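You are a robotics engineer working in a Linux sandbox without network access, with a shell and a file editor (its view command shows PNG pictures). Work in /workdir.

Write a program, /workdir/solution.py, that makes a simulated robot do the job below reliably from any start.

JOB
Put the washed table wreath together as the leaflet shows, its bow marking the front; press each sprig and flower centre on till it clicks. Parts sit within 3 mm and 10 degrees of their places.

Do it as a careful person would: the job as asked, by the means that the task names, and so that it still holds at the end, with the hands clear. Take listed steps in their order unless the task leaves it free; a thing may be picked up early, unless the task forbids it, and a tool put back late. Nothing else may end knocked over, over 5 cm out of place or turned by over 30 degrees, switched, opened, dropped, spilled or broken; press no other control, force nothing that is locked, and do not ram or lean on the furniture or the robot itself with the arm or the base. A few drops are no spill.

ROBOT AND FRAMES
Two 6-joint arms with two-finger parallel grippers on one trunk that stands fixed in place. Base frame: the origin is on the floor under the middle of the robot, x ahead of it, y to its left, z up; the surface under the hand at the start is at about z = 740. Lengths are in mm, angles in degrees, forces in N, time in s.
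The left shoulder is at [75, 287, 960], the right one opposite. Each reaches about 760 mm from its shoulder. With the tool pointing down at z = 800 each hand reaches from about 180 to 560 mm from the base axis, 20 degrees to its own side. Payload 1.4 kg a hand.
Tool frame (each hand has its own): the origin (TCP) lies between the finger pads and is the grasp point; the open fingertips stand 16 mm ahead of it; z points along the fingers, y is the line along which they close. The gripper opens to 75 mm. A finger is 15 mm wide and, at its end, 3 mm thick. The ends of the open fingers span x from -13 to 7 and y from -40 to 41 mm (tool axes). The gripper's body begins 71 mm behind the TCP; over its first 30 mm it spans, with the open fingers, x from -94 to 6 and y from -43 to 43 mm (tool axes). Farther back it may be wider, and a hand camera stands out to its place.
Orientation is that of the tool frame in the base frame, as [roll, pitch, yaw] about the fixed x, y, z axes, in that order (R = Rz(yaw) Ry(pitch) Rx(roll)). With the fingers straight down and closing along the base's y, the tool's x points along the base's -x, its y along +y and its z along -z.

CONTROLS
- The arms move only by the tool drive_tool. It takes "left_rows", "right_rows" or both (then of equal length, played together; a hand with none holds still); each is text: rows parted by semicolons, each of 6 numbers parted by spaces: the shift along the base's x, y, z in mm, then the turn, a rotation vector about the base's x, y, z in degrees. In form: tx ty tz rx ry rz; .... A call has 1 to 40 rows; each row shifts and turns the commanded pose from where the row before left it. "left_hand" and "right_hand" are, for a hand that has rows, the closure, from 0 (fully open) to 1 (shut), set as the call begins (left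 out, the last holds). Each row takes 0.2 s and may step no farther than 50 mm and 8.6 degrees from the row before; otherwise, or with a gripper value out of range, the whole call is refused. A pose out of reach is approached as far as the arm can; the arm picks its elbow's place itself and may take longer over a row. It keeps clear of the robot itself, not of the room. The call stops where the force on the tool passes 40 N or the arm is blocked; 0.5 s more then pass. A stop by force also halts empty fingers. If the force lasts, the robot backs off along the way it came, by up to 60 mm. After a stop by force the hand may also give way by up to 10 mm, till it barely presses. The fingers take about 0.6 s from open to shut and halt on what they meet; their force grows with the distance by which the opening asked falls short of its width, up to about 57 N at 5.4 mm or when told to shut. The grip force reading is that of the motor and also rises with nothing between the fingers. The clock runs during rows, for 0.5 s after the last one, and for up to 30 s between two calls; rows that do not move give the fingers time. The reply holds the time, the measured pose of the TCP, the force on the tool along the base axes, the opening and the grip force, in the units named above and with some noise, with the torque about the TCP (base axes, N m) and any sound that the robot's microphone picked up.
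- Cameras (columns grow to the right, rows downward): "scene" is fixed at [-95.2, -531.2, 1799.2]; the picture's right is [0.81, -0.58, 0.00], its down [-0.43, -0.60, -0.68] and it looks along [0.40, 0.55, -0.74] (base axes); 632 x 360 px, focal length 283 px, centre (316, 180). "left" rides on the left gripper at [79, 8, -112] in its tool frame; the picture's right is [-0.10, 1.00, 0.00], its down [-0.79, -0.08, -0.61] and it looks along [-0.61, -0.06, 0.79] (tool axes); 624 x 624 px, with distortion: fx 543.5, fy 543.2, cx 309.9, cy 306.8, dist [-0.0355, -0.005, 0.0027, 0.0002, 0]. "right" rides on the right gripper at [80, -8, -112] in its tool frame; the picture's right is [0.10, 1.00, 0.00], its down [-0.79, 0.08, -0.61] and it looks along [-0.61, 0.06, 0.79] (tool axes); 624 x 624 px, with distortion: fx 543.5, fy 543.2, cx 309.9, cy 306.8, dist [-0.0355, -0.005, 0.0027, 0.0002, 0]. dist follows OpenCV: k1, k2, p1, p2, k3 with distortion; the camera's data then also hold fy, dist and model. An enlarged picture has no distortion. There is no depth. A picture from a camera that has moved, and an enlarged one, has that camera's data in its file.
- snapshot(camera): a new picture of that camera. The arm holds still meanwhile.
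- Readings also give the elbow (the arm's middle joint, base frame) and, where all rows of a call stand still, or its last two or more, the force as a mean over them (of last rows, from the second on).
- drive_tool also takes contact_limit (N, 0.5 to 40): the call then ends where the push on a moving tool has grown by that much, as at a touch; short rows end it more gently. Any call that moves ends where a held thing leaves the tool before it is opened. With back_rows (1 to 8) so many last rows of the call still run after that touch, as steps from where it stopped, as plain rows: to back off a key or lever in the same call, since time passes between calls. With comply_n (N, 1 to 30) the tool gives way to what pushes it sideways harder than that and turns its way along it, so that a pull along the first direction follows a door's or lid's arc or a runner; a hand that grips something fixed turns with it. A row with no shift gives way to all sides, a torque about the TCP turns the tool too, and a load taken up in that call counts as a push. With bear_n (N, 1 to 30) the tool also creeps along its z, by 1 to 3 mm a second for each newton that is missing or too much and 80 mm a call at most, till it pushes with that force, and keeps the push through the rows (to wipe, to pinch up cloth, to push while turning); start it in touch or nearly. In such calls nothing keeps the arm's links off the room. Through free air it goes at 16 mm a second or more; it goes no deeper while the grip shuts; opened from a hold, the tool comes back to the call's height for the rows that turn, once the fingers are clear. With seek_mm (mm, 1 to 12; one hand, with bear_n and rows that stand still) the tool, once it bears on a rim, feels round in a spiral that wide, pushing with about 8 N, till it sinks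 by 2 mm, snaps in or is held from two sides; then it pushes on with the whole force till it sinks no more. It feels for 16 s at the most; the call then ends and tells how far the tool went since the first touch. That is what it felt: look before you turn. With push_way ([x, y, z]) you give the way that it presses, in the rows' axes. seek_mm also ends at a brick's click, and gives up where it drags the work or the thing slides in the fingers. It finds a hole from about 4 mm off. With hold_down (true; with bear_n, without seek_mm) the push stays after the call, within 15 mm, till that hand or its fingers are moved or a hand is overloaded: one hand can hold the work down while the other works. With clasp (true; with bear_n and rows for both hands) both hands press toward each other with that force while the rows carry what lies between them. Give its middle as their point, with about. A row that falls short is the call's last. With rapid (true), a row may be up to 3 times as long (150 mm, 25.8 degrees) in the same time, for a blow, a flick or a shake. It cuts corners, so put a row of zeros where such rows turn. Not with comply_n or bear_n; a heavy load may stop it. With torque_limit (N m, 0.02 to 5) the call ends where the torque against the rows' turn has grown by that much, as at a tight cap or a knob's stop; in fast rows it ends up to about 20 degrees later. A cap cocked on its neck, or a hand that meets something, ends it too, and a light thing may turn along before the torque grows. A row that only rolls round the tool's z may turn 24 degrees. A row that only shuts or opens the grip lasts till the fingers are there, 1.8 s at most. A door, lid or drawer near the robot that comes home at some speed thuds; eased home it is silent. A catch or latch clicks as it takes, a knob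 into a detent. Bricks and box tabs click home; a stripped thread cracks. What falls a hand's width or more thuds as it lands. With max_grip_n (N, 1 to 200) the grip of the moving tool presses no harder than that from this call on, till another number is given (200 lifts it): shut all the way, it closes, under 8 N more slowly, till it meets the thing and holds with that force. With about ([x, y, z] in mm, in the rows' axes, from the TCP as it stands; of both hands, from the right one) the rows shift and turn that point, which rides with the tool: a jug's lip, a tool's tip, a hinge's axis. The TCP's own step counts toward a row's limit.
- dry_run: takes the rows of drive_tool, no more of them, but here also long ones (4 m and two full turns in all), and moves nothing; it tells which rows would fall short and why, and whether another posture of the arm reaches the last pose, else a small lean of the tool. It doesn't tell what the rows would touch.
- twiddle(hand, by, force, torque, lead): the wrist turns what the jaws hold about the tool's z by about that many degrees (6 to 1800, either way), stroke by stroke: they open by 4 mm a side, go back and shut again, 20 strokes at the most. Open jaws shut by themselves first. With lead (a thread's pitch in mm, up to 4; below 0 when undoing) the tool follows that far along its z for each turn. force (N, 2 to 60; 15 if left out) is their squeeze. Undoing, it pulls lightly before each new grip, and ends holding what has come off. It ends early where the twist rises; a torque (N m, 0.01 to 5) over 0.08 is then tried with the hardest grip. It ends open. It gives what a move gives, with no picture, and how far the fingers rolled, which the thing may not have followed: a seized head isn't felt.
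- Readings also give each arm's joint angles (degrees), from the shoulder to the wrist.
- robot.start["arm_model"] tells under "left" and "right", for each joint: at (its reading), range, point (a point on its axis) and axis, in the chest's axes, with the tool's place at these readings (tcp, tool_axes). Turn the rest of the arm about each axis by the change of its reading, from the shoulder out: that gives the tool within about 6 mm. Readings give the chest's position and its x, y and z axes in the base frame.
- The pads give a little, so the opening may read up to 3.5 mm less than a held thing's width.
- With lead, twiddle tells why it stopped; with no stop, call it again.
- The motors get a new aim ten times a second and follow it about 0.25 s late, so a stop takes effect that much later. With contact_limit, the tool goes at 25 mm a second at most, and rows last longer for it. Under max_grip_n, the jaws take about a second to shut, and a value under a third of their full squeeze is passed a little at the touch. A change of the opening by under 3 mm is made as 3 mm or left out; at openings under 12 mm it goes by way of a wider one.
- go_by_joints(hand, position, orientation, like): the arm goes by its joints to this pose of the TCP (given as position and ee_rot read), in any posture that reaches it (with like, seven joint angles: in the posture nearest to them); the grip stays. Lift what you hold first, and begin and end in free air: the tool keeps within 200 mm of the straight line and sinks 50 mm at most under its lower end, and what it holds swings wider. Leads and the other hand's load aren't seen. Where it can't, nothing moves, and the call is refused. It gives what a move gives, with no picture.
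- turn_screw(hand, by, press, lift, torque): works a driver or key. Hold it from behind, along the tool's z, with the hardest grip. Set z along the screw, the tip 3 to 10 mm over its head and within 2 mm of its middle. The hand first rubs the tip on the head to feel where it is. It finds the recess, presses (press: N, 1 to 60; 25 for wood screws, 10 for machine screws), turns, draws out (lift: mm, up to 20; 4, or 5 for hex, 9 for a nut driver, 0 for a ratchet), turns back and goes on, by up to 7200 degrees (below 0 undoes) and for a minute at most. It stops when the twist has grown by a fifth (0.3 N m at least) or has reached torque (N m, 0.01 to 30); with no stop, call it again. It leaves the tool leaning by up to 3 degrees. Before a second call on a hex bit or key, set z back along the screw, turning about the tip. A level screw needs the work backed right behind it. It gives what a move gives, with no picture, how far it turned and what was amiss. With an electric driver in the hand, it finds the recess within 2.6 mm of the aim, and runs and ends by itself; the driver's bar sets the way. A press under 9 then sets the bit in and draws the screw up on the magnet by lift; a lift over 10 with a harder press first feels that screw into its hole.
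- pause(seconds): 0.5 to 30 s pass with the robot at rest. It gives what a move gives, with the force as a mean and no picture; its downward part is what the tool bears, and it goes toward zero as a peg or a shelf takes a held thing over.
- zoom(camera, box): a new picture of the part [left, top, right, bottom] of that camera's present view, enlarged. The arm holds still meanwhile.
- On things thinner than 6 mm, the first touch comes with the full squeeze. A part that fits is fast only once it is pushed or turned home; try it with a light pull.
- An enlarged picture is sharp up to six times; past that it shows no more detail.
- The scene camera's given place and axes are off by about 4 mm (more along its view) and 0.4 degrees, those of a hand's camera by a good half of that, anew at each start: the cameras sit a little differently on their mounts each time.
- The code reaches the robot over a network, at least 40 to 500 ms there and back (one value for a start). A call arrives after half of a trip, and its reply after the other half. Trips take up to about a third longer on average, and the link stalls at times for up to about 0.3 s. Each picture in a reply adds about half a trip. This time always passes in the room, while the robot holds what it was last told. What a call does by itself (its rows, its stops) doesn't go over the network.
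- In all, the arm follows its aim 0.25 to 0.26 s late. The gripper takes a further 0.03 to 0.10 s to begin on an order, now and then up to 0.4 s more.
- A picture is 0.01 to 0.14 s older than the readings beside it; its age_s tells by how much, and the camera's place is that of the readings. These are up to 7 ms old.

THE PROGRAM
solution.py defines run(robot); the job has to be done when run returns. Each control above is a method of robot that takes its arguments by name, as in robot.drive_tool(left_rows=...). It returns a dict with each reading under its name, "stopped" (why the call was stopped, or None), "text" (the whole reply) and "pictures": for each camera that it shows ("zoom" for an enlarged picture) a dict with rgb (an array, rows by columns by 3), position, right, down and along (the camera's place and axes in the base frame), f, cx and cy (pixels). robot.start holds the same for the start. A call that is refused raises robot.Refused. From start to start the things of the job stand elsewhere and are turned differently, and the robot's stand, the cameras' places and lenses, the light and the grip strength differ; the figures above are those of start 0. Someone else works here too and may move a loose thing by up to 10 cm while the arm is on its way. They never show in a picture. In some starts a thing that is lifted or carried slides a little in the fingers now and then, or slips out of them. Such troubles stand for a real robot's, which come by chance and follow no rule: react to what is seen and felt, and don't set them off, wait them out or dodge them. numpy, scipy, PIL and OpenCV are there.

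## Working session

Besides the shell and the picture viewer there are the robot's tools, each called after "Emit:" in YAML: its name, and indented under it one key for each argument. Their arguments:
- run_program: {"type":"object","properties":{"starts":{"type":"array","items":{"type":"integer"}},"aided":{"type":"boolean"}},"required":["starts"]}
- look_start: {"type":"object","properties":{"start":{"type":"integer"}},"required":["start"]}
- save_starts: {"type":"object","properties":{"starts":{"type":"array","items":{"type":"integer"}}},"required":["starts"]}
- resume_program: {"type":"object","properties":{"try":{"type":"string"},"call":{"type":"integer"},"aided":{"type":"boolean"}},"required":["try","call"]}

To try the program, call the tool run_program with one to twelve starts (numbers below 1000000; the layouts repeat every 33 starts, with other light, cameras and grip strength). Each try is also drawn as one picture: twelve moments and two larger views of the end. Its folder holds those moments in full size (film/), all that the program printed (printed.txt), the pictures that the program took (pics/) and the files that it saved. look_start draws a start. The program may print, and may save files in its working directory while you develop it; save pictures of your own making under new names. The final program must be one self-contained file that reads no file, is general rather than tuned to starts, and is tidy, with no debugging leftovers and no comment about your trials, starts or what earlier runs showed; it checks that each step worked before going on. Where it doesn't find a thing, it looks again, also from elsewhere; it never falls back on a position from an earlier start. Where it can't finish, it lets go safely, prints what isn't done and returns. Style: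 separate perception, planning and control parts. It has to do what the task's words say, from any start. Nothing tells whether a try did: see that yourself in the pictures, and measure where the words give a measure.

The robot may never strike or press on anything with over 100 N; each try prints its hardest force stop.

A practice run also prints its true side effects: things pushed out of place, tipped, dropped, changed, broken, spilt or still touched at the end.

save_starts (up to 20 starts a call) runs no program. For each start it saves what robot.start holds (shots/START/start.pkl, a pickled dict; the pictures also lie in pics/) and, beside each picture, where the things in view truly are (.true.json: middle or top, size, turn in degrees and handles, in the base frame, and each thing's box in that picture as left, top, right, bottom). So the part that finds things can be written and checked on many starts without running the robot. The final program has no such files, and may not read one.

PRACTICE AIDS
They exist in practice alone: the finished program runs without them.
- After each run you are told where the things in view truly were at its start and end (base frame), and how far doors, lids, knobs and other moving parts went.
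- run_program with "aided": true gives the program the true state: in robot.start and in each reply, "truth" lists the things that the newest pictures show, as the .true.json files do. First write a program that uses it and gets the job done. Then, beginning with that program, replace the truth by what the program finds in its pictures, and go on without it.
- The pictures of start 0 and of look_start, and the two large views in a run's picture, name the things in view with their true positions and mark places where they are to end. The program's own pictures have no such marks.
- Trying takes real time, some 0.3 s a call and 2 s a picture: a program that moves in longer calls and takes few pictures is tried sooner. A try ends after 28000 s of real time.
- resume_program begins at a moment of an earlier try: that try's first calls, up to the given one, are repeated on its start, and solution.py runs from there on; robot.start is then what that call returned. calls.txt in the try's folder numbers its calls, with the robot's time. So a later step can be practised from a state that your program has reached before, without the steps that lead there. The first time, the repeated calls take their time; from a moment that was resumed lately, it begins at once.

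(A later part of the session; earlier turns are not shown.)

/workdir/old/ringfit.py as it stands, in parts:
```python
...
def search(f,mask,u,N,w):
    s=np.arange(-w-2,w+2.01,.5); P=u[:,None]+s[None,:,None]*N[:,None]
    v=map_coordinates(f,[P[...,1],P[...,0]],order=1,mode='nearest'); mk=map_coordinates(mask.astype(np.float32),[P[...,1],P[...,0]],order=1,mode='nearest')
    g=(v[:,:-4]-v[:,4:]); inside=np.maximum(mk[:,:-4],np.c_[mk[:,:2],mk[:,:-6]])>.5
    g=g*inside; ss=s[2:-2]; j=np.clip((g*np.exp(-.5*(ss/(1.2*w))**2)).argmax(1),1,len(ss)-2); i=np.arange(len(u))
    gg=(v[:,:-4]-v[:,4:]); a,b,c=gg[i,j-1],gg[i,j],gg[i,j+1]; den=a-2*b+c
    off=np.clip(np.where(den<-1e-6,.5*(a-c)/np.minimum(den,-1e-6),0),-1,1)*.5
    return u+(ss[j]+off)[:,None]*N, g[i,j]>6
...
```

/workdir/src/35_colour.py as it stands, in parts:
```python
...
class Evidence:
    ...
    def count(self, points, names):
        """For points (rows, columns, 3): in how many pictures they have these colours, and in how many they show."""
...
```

```bash
cd /workdir && cat > /tmp/sumr.py <<'E'
import sys,re,glob
for run in sys.argv[1:]:
  for f in sorted(glob.glob('/workdir/runs/'+run+'*/notes.txt')):
    L=open(f).read().split('\n'); print('==',f.split('/')[3]); err=None
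    for l in L:
        l=re.sub(r' +',' ',l.replace('est-true','').replace('np.float64','')).replace('[ ','[').replace(' ]',']'); show=False
        if l.startswith('ERRAND'): err=l; show=False
        elif l.startswith(' inhand'):
            v=re.findall(r'\[([^\]]*)\]',l); w=float(l.split()[2])
            show=w<0.35 or 'False' in l or (len(v)>2 and 6<max(abs(float(x)) for x in v[0].split()+v[1].split())<40)
        elif l.startswith(' aim'): show='False' in l or float(re.search(r'\(\d, ([\d.]+)\) d',l).group(1))<0.45 or '(1, 0.' in l
        elif l.startswith(' engage'):
            show='False' in l or l.count('[')>8; l=l[:18]+f' n{l.count("[")} '+l[-60:]
        elif l.startswith(' press'):
            show='False' in l or l.count('[')>5; l=re.sub(r'\[[-\d.]+ [-\d.]+ ','[',l)
        elif l.startswith((' look',' pick')): show='False' in l
        elif l.startswith((' !',' XX','search','REFIND',' set_down','FINAL')): show=True
        elif l.startswith('survey'): show=int(l.split()[1])>90 or l.count(': 4')!=3 or l.count(': 2')!=2
        if show:
            if err: print(err[7:120]); err=None
            print('  ',l[:170])
E
python3 /tmp/sumr.py 019_start33 019_start35 019_start36 019_start37; grep -h "   press" runs/019_start37/notes.txt | cut -c4-220
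```

```text
== 019_start33
138 t309 berry [434.1 259.7 758.7] ly l h22p-90 c3 o41 ['h49p15'] r c3 
    press 181 True True r p10 c11 [15.8]f2 [5.8]f-0 [2.2]f1 [1.7]f3 [-1.0]f18* [2.4]f-0
181 t399 berry [652.8 283.8 755.9] ly l h22p-75 c7 o41 ['h49p15'] r c3 
    ! call 187 ['pick_up', 'line'] {'stopped in row 6 (left hand)': "the force on the tool changed by as much as was asked; the commanded pose now lies on the row's line, as
    pick 190 False w 74.4 False
237 t514 berry [655.9 286.5 756.] ly l h22p-75 c14 o41 ['h49p15'] r c3 
    pick 242 False w 74.9 False
242 t528 berry [656.1 286.2 756.3] ly l h22p105 c10 o47 ['h49p30'] r c3 
    pick 246 False w 74.9 False
246 t539 berry [656.8 280.6 754.4] ly l h22p-90 c13 o41 ['h49p15'] r c3 
    ! call 274 ['engage', 'line'] {'stopped in row 2 (right hand)': "the force on the tool changed by as much as was asked; the commanded pose now lies on the row's line, as
    engage 274 False n0  engage 274 False
339 t726 leaf [410.8 377.8 774.8] up l h49p15 c0 o47 [] l c3 
    look False [5.8 0.1 -15.] [-67.3 27.9 0.8] tilt 90
343 t739 leaf [416.7 377.9 759.8] ly l h22p-90 c1 o47 ['h49p15'] r c3 
    look False [-2.2 1.4 15.] [-69.5 29.3 15.8] tilt 90
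347 t748 leaf [414.4 379.2 774.8] up l h49p30 c2 o47 [] l c3 
    look False [3.7 -2.1 -11.8] [-65.8 27.2 4.] tilt 90
351 t761 leaf [418.2 377.2 763.] ly l h22p-75 c3 o47 ['h49p15'] r c3 
    look False [-3.3 2.1 11.9] [-69. 29.3 15.9] tilt 90
390 t841 leaf [262.4 485. 754.9] ly l h49p75 c0 o47 ['h22p-120', 'h49p0'] l c3 
    press 444 True True l p10 c12 [15.2]f2 [5.3]f1 [1.7]f1 [1.2]f4 [-1.9]f18* [1.3]f-2
== 019_start35
90 t222 berry [399.4 357.9 759.4] ly l h22p120 c0 o47 ['h49p45'] r c3 
    engage 129 True [ n13 12.9]f0 [-3.2 0.1 14.1]f-0 [-0.6 0.9 9.3]f1 [-0.5 1.3 1.2]f2
    press 144 True True l p26 c17 [16.7]f2 [7.1]f-0 [2.2]f2 [1.2]f5 [-3.2]f15* [2.2]f-2
144 t346 berry [484.6 308.6 758.9] ly l h22p-75 c4 o41 ['h49p30'] r c3 
    press 189 True True r p18 c14 [16.4]f2 [7.1]f1 [1.7]f2 [0.9]f3 [-3.4]f17* [6.8]f-1
235 t551 berry [705.6 360.4 756.4] ly l h22p-45 c0 o47 ['h49p45'] r c3 
    ! call 275 ['press_home', 'bear_down'] {'heard': 'snap', 'stopped in row 7 (left hand)': 'the arm was blocked (hand on something outside); the commanded pose is now the 
    press 278 True True l p35 c23 [15.6]f2 [11.0]f0 [2.1]f0 [1.5]f4 [2.6]f1*! [1.1]f0
278 t650 leaf [348.2 516.5 754.6] ly l h22p-105 c1 o47 ['h49p45'] r c3 
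    look False [5.3 -6.4 -0.6] [0.5 -1.7 -2.] tilt 90
283 t661 leaf [464.3 384.6 759.4] ly l h22p-90 c1 o47 ['h49p45'] r c3 
    ! call 327 ['press_home', 'bear_down'] {'heard': 'snap', 'stopped in row 8 (right hand)': 'the arm was blocked (hand on something outside); the commanded pose is now the
330 t766 leaf [353.5 510.1 754.] ly l h22p-90 c2 o47 ['h49p30'] r c3 
    XX 334 close_look Moved a leaf part is no longer where it was seen
   search 344 [353.5 510.1 754.] {'leaf': 3, 'purple': 2, 'pink': 2, 'centre': 4} missing {}
390 t906 leaf [591.9 392. 759.4] ly l h22p120 c2 o47 ['h49p45'] r c3 
    press 437 True True r p18 c15 [17.0]f2 [4.8]f1 [2.6]f-0 [1.1]f4 [-3.1]f18* [4.5]f-2
567 t1320 pink [604.6 -309.7 758.4] up r h3p20 c3 o63 [] r c4 STAGE
    ! call 578 ['set_down', 'line'] {'stopped in row 13 (right hand)': "the force on the tool changed by as much as was asked; the commanded pose now lies on the row's line,
    set_down 581 [361.9 -95.2 740.] [0. 0. 1.]
581 t1358 pink [361.9 -95.2 744.] up l h3p30 c3 o63 [] l c6 
    ! call 598 ['engage', 'line'] {'stopped in row 3 (left hand)': "the force on the tool changed by as much as was asked; the commanded pose now lies on the row's line, as 
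    engage 598 False n0  engage 598 False
683 t1578 centre [430.1 -258.9 750.7] up r h5p30 c1 o33 [] r c11 
    ! call 700 ['engage', 'line'] {'stopped in row 2 (right hand)': "the force on the tool changed by as much as was asked; the commanded pose now lies on the row's line, as
    engage 700 False n0  engage 700 False
    engage 720 True [ n12  8.0]f1 [-0.8 -1.1 10.5]f2 [-1.5 0.6 4.0]f2 [-1.6 1.6 0.6]f3
    press 735 True True l p18 c17 [13.2]f2 [5.5]f-1 [1.2]f2 [0.8]f5 [-2.5]f18* [1.6]f-2
== 019_start36
69 t166 candle [402.5 -92.9 797.] up l h64p30 c1 o65 [] l c4 
   REFIND 94 [52.7 0.4] -1.1
    aim 94 False (0, 0) (3, 0.24) dseat [52.7 0.4]
232 t543 berry [713.9 450.2 755.6] ly l h49p-45 c4 o47 ['h22p-150', 'h49p45'] l c3 
    ! call 241 ['pick_up', 'line'] {'stopped in row 8 (left hand)': "the force on the tool changed by as much as was asked; the commanded pose now lies on the row's line, as
    pick 244 False w 75.1 False
244 t571 berry [719. 452.9 756.6] ly l h49p-45 c5 o47 ['h22p-150', 'h49p45'] l c3 
    press 302 True True l p35 c17 [16.2]f2 [6.2]f-0 [3.0]f1 [2.7]f4 [-2.0]f17* [2.3]f-2
302 t711 leaf [382.8 577.6 774.6] up l h49p15 c0 o47 [] l c3 
    press 336 True True l p10 c12 [16.8]f2 [6.4]f0 [3.4]f1 [2.9]f7 [0.7]f18* [2.4]f-1
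336 t786 leaf [578.7 512.3 759.8] ly l h22p-90 c2 o47 ['h49p45'] r c3 
    XX 339 close_look NoWay the left arm didn't get where it was sent
339 t796 leaf [482.7 512.9 760.3] ly l h22p-75 c5 o47 ['h49p45'] r c3 
    press 390 True True l p26 c14 [16.5]f2 [6.0]f-0 [2.6]f1 [2.3]f4 [0.2]f17* [2.0]f-2
390 t912 leaf [578.7 512.3 759.8] ly l h49p90 c5 o47 ['h22p-150', 'h49p30'] l c3 
    pick 394 False w 74.5 False
394 t923 leaf [582.1 519.1 760.6] ly l h49p105 c3 o47 ['h22p-150', 'h49p30'] l c3 
    inhand 431 0.58 True [-1.5 -0.1 8.6] tilt 1 -> [0.8 -0.2 1.7] tilt 1 [-0.5 0.4 8.2] 4.3
    ! call 449 ['press_home', 'bear_down'] {'stopped in row 2 (left hand)': 'the arm was blocked (hand on something outside); the commanded pose is now the measured one'}
    press 452 False True l p26 c12 [3.7]f-1 [3.1]f1 [2.7]f4 [0.3]f18 [-0.9]f23 [-8.2]f25 [3.0]f4! [3.3]f2
    press 463 True True l p18 c16 [25.3]f-1 [12.0]f-1 [4.1]f-2 [3.8]f6 [0.6]f16* [2.9]f-1
463 t1070 leaf [631.5 430.8 759.4] ly l h30p0L90 c12 o75.0 ['h22p120', 'h49p45'] l c4 
    XX 474 hand_over NoWay the right arm didn't get where it was sent
    set_down 479 [369.1 268.4 755.5] [0. 1. 0.]
533 t1245 pink [533. -116.9 758.] up l h0p38 c3 o63 [] l c5 
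    pick 538 False w 75.1 False
== 019_start37
130 t309 berry [512. 252.8 759.6] ly l h22p-75 c2 o47 ['h49p15'] r c3 
    press 175 True True r p10 c11 [7.6]f-0 [1.9]f1 [1.3]f5 [-1.5]f16 [-3.9]f22* [1.7]f-1
265 t602 leaf [328.4 241. 774.4] up l h49p15 c0 o47 [] l c3 
    press 302 True True l p18 c12 [6.7]f0 [1.5]f2 [0.9]f3 [-2.8]f16 [-5.4]f22* [1.2]f-2
302 t677 leaf [477. 324.6 774.8] up l h49p45 c0 o47 [] l c3 
    press 339 True True r p18 c15 [15.8]f2 [4.6]f1 [2.0]f1 [1.7]f6 [-2.4]f16* [1.8]f-2
602 t1329 centre [432.8 -503.1 748.4] up r h4p10 c0 o33 [] r c9 
    press 636 True True r p10 c11 [6.4]f-1 [1.9]f-1 [1.2]f5 [-3.2]f16 [-4.8]f21* [1.6]f-2
636 t1399 centre [360.6 -496.7 748.3] up r h5p20 c1 o33 [] r c10 
    ! call 655 ['engage', 'line'] {'stopped in row 2 (right hand)': "the force on the tool changed by as much as was asked; the commanded pose now lies on the row's line, as
    engage 655 False n0  engage 655 False
    ! call 664 ['engage', 'line'] {'stopped in row 4 (right hand)': "the force on the tool changed by as much as was asked; the commanded pose now lies on the row's line, as
    engage 664 False n0  engage 664 False
    engage 684 True [ n11 13.3]f1 [0.6 -2.5 9.1]f-0 [0.9 -1.5 3.6]f-0 [0.7 -1.3 1.0]f4
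    ! call 695 ['press_home', 'bear_down'] {'stopped in row 6 (right hand)': 'the arm was blocked (hand on something outside); the commanded pose is now the measured one'}
    press 698 False True r p26 c15 [5.5]f0 [2.9]f3 [-1.0]f2 [-7.9]f1! [-1.8]f-2
    ! call 702 ['press_home', 'line'] {'stopped in row 2 (right hand)': "the force on the tool changed by as much as was asked; the commanded pose now lies on the row's line
    press 704 False True r p18 c18 [15.2]f2!
    press 716 True True l p26 c18 [14.7]f3 [4.8]f0 [2.2]f2 [0.2]f3 [-4.6]f16 [-8.0]f22* [0.9]f-1
press 130 True True l p18 c11 [0.7 1.5 7.1]f-1 [1.8 -1.2 2.4]f2 [0.4 -0.1 1.0]f3 [-1.1 0.8 -2.6]f15* [1.1 -1.2 1.0]f-2
press 175 True True r p10 c11 [1.1 -0.1 7.6]f-0 [4.4 0.5 1.9]f1 [4.0 0.2 1.3]f5 [3.6 -0.7 -1.5]f16 [2.1 -0.1 -3.9]f22* [4.6 0.8 1.7]f-1
press 220 True True r p26 c14 [-0.3 -0.1 6.6]f-0 [0.9 0.5 2.9]f1 [-0.9 -0.2 1.0]f3 [-5.0 -1.2 -4.7]f16* [-1.1 0.8 2.3]f0
press 265 True True r p10 c12 [0.4 -0.4 6.2]f-1 [2.0 2.4 2.0]f1 [1.8 2.3 1.5]f6 [0.6 1.4 -2.0]f16* [1.9 3.5 2.4]f-1
press 302 True True l p18 c12 [1.1 1.1 6.7]f0 [3.3 -0.6 1.5]f2 [2.8 -0.3 0.9]f3 [2.7 0.0 -2.8]f16 [0.5 1.2 -5.4]f22* [2.0 -1.8 1.2]f-2
press 339 True True r p18 c15 [-1.3 -0.3 15.8]f2 [-0.6 -0.6 4.6]f1 [2.1 1.5 2.0]f1 [2.5 1.7 1.7]f6 [0.0 -0.9 -2.4]f16* [2.1 2.1 1.8]f-2
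press 384 True True r p10 c11 [-0.0 -0.9 6.2]f0 [2.1 1.8 2.0]f1 [2.6 1.3 1.4]f6 [0.9 -0.7 -2.3]f17* [2.7 2.0 2.1]f-1
press 430 True True r p18 c16 [1.7 0.1 7.4]f-0 [1.9 0.8 2.4]f1 [1.7 0.8 1.6]f5 [-0.7 -1.0 -3.3]f17* [1.1 1.1 3.6]f-2
press 566 True True r p10 c12 [0.4 0.2 6.0]f0 [1.0 0.9 1.6]f2 [0.9 0.8 1.0]f6 [0.5 -0.7 -2.5]f17* [1.5 3.0 2.3]f-1
press 602 True True r p10 c12 [0.0 -0.4 6.1]f-0 [1.7 1.3 1.5]f3 [1.6 1.4 1.0]f5 [0.6 0.9 -3.0]f19* [0.5 2.1 1.6]f-2
press 636 True True r p10 c11 [-0.8 -1.5 6.4]f-1 [3.5 0.6 1.9]f-1 [3.1 0.4 1.2]f5 [3.7 -0.2 -3.2]f16 [2.3 -0.8 -4.8]f21* [3.6 1.9 1.6]f-2
press 698 False True r p26 c15 [-0.3 1.2 5.5]f0 [2.8 1.6 2.9]f3 [3.7 2.8 -1.0]f2 [11.2 8.1 -7.9]f1! [4.5 4.6 -1.8]f-2
press 704 False True r p18 c18 [-0.8 -1.5 15.2]f2!
press 716 True True l p26 c18 [-0.2 2.8 14.7]f3 [0.9 -0.9 4.8]f0 [2.7 -0.6 2.2]f2 [1.4 -0.7 0.2]f3 [-1.1 1.6 -4.6]f16 [-4.1 1.4 -8.0]f22* [2.6 -0.1 0.9]f-1
```

```bash
cd /workdir && ls && wc -l src/*.py dev.py && cat mk.sh && cat dev.py
```

```text
aimstat.py
aimtest.py
body.py
dev.py
fake.py
mk.sh
mont.py
old
pics
runs
shots
show.py
solution.py
src
start0
worlds.pkl
    15 src/00_head.py
   278 src/10_geometry.py
   324 src/20_model.py
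   195 src/30_ring.py
    93 src/35_colour.py
   202 src/40_parts.py
   156 src/45_aim.py
   178 src/50_routes.py
   317 src/55_holds.py
   171 src/70_control.py
   322 src/80_job.py
    99 dev.py
  2350 total
#!/bin/sh
cd /workdir
if [ "$1" = final ]; then cat src/*.py > solution.py; else cat src/*.py dev.py $1 > solution.py; fi
python3 -c "import ast;ast.parse(open('solution.py').read())"


# ---- development hooks (not part of the final program)
import pickle, time, traceback
np.set_printoptions(precision=1, suppress=True, linewidth=200)
DEV = dict(views=[], calls=[], notes=[])
def note(*a):
    line = ' '.join(str(x) for x in a); DEV['notes'].append(line); open('notes.txt', 'a').write(line + '\n')
class Spy:
    def __init__(s, robot): s.robot = robot; s.start = robot.start; s.Refused = robot.Refused; s.n = 0; s.truth = robot.start.get('truth'); DEV['spy'] = s
    def __getattr__(s, name):
        def call(**kw):
            r = getattr(s.robot, name)(**kw); s.n += 1; s.last = r; DEV['time'] = r.get('time_s', DEV.get('time', 0))
            if r.get('truth'): s.truth = r['truth']
            ex = {k: v for k, v in r.items() if k not in ('stopped', 'text', 'time_s', 'truth', 'pictures', 'stops so far', 'head pan, tilt') and not k.startswith(('left_', 'right_', 'chest')) and 'joints allow' not in k}
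            if name == 'drive_tool' and (ex or r['stopped']) and ex != {'heard': 'snap'}: note('      ! call', s.n, [f.name for f in traceback.extract_stack()[-7:-2] if f.name not in ('w', 'follow', 'drive')], str(ex or r['stopped'])[:330])
            DEV['calls'].append((s.n, name, {k: v for k, v in r.items() if k not in ('pictures', 'truth', 'text')}))
            return r
        return call
_look = Driver.look
def look(self, arm, *a, **k):
    v = _look(self, arm, *a, **k)
    pic = dict(next(iter(self.robot.last['pictures'].values()))); pic['rgb'] = cv2.imencode('.png', np.ascontiguousarray(pic['rgb']))[1]
    who = [f.name for f in traceback.extract_stack()[:-1] if f.name not in ('w', 'pictures_from', '<listcomp>', 'look_over')][-1]
    DEV['views'].append(dict(n=self.robot.n, who=who, hand=arm.hand, pic=pic, pose=v.pose, joints=v.joints, truth=self.robot.last.get('truth'), seat=DEV.get('seat'),
        arms={x.hand: dict(tool=x.tool, joints=x.joints, width=x.width, held=x.held and x.held.kind, in_hand=x.in_hand, hold=x.hold and (x.hold.width, x.hold.height, x.hold.pitch, x.hold.point, x.hold.cost, x.hold.lean)) for x in self.arms}, ring=self.world.ring,
        loose=[(p.kind, p.frame) for p in self.world.loose], filled=[[s.filled for s in st] for st in self.world.steps]))
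    return v
Driver.look = look
def hs(h): return f"h{h.height:.0f}p{h.pitch}" + (f"L{h.lean}" if h.lean else "")
def wrap(cls, name, before=None, after=None):
    f = getattr(cls, name) if cls else globals()[name]
    def w(*a, **k):
        b = before(*a, **k) if before else None
        try: r = f(*a, **k)
        except NoWay as e:
            if not getattr(e, 'told', 0): note('   XX', DEV['spy'].n, name, type(e).__name__, e); e.told = 1
            raise
        if after: after(r, b, *a, **k)
        return r
    setattr(cls, name, w) if cls else globals().__setitem__(name, w)
def true_near(p):
    T = [t for t in (DEV['spy'].truth or []) if 'size' in t]
    if not T: return ''
    t = min(T, key=lambda t: norm(t['centre'] - p.middle)); return f"est-true {p.middle - t['centre'] - DEV.get('off', 0)} tilt {t['tilt']}"
def after_ring(r, b, job):
    T = [t for t in (DEV['spy'].truth or []) if t['name'] == 'wreath ring']
    if T: DEV['off'] = np.r_[job.world.ring[:2, 3] - T[0]['centre'][:2], 0]
    note('ring', job.world.ring[:2, 3], round(bearing(job.world.ring[:3, 0]), 1), 'off', DEV.get('off'))
wrap(Job, 'measure_ring', after=after_ring)
wrap(Job, 'survey', after=lambda r, b, job, *a: note('survey', DEV['spy'].n, dict(Counter(p.kind for p in job.world.loose)), 'trays', len(job.world.trays), 'room', len(job.world.room)))
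wrap(None, 'plan_errand', after=lambda e, b, *a, **k: note('ERRAND', DEV['spy'].n, f"t{DEV['time']:.0f}", e.part.kind, e.part.middle, 'up' if e.part.upright else 'ly', e.pick.arm.hand[0], hs(e.pick.hold), f"c{e.pick.cost:.0f} o{e.pick.opening}", [hs(m.hold) for m in e.meetings], e.put.arm.hand[0], f"c{e.put.cost:.0f}", 'STAGE' if e.seat is None else ''))
wrap(Job, 'close_look', before=lambda job, e: e.part.middle, after=lambda r, b, job, e: note('   look', r, e.part.middle - b, true_near(e.part)))
wrap(Job, 'pick_up', after=lambda r, b, job, e: note('   pick', DEV['spy'].n, r, 'w', e.pick.arm.width, r and (e.pick.arm.in_hand[:3, 3] - inverse(e.pick.hold.tools(0.))[:3, 3])))
wrap(Job, 'hand_over', after=lambda r, b, job, m: note('   handed', DEV['spy'].n, 'w', m.taker.width, m.taker.in_hand[:3, 3] - inverse(m.hold.tools(0.))[:3, 3]))
wrap(None, 'locate_held', after=lambda r, b, *a: DEV.update(worth=r[1]))
wrap(Job, 'check_in_hand', before=lambda job, arm, *v: (arm.in_hand, true_near(arm.held)), after=lambda r, b, job, arm, *v: note('   inhand', DEV['spy'].n, round(DEV['worth'], 2), r, b[1], '->', true_near(arm.held), arm.in_hand[:3, 3] - b[0][:3, 3], round(angle_between(arm.in_hand[:3, 2], b[0][:3, 2]), 1)))
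def before_aim(job, arm, seat, g): DEV['seat'] = [(i, st.index(seat)) for i, st in enumerate(job.world.steps) if seat in st][0]; return seat.frame(job.world.ring)[:3, 3]
wrap(None, 'locate_ring', after=lambda r, b, v, *a: DEV.update(share=(len(v), round(float(r[1]), 2))))
wrap(Job, 'take_aim', before=before_aim, after=lambda r, b, job, arm, seat, g: note('   aim', DEV['spy'].n, r, DEV['seat'], DEV['share'], 'dseat', seat.frame(job.world.ring)[:2, 3] - b[:2]))
wrap(Job, 'find_ring_again', before=lambda job: job.world.ring, after=lambda r, b, job: note('REFIND', DEV['spy'].n, (job.world.ring - b)[:2, 3], round(bearing(job.world.ring[:3, 0]) - bearing(b[:3, 0]), 1)))
wrap(Job, 'free_hands')
def guard(job, seats):
    DEV['rounds'] = DEV.get('rounds', 0) + 1
    if DEV['rounds'] - sum(s.filled + s.clicked for st in job.world.steps for s in st) > 14 or sum('XX' in n for n in DEV['notes']) > 5 or DEV['time'] > 2400 or max(job.pressed.values(), default=0) > 3: raise SystemError('dev guard')
wrap(Job, 'advance', before=guard)
_withdraw = Job.withdraw
def withdraw(self, arm, *a):
    _withdraw(self, arm, *a)
    if traceback.extract_stack()[-2].name == 'fit_on': self.driver.look(arm)
Job.withdraw = withdraw
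def track(job, arm, seat, *a): DEV['track'] = (seat.frame(job.world.ring)[:3, 3], [], arm)
def track_press(job, seat): DEV['track'] = (apply(seat.frame(job.world.ring), SHAPES[FAMILY[seat.kind]][-1][1] * Z), [], None)
_follow = Driver.follow
def follow(self, arm, *a, **k):
    r = _follow(self, arm, *a, **k); t = DEV.get('track'); DEV.setdefault('errs', []).append((self.robot.n, arm.hand, self.servos[arm].goal - arm.joints))
    if t and (t[2] is None or t[2] is arm):
        at = (arm.held.frame[:3, 3] if arm.held else apply(arm.tool, [6, 0, 16])) - t[0]
        t[1].append(f"[{at[0]:.1f} {at[1]:.1f} {at[2]:.1f}]f{arm.force[2]:.0f}" + ('*' if 'snap' in str(self.robot.last.get('heard')) else '') + ('' if r else '!'))
    return r
Driver.follow = follow
wrap(Job, 'engage', before=track, after=lambda r, b, job, arm, seat, *a: note('   engage', DEV['spy'].n, r, *DEV.pop('track')[1][1:]))
wrap(None, 'plan_presses', after=lambda r, b, seat, *a: DEV.update(pg=r and (lambda g: f"{g.arm.hand[0]} p{g.hold.pitch} c{g.cost:.0f}")(r[min(DEV['job'].pressed[seat], len(r) - 1)])))
wrap(Job, 'press_home', before=track_press, after=lambda r, b, job, seat: note('   press', DEV['spy'].n, seat.clicked, seat.filled, DEV['pg'], *DEV.pop('track')[1][2:-1]))
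wrap(Job, 'run_errand')
wrap(Job, 'set_down', after=lambda r, b, job, arm, f, g: note('   set_down', DEV['spy'].n, f[:3, 3], f[:3, 2]))
wrap(Job, 'search_near', after=lambda r, b, job, spot: note('search', DEV['spy'].n, spot, dict(Counter(p.kind for p in job.world.loose)), 'missing', dict(job.world.wanted() - Counter(p.kind for p in job.world.loose))))
_init = Job.__init__
def init(self, robot): _init(self, robot); DEV['job'] = self
Job.__init__ = init
_run = run
def run(robot):
    t, w0 = time.process_time(), time.time()
    try: _run(Spy(robot))
    except Exception: note(traceback.format_exc()[-600:]); print('EXC', traceback.format_exc()[-120:])
    finally:
        job = DEV.pop('job'); st = dict(robot.start); spy = DEV.pop('spy'); DEV.pop('track', 0)
        DEV.update(start=st, cal={a.hand: a.errors for a in job.arms}, white={a.hand: a.white for a in job.arms}, ring=job.world.ring)
        pickle.dump(DEV, open('log.pkl', 'wb')); print('cpu', round(time.process_time() - t), 'wall', round(time.time() - w0), 'views', len(DEV['views']), 'calls', spy.n, [sum(s.done for s in st) for st in job.world.steps])
```

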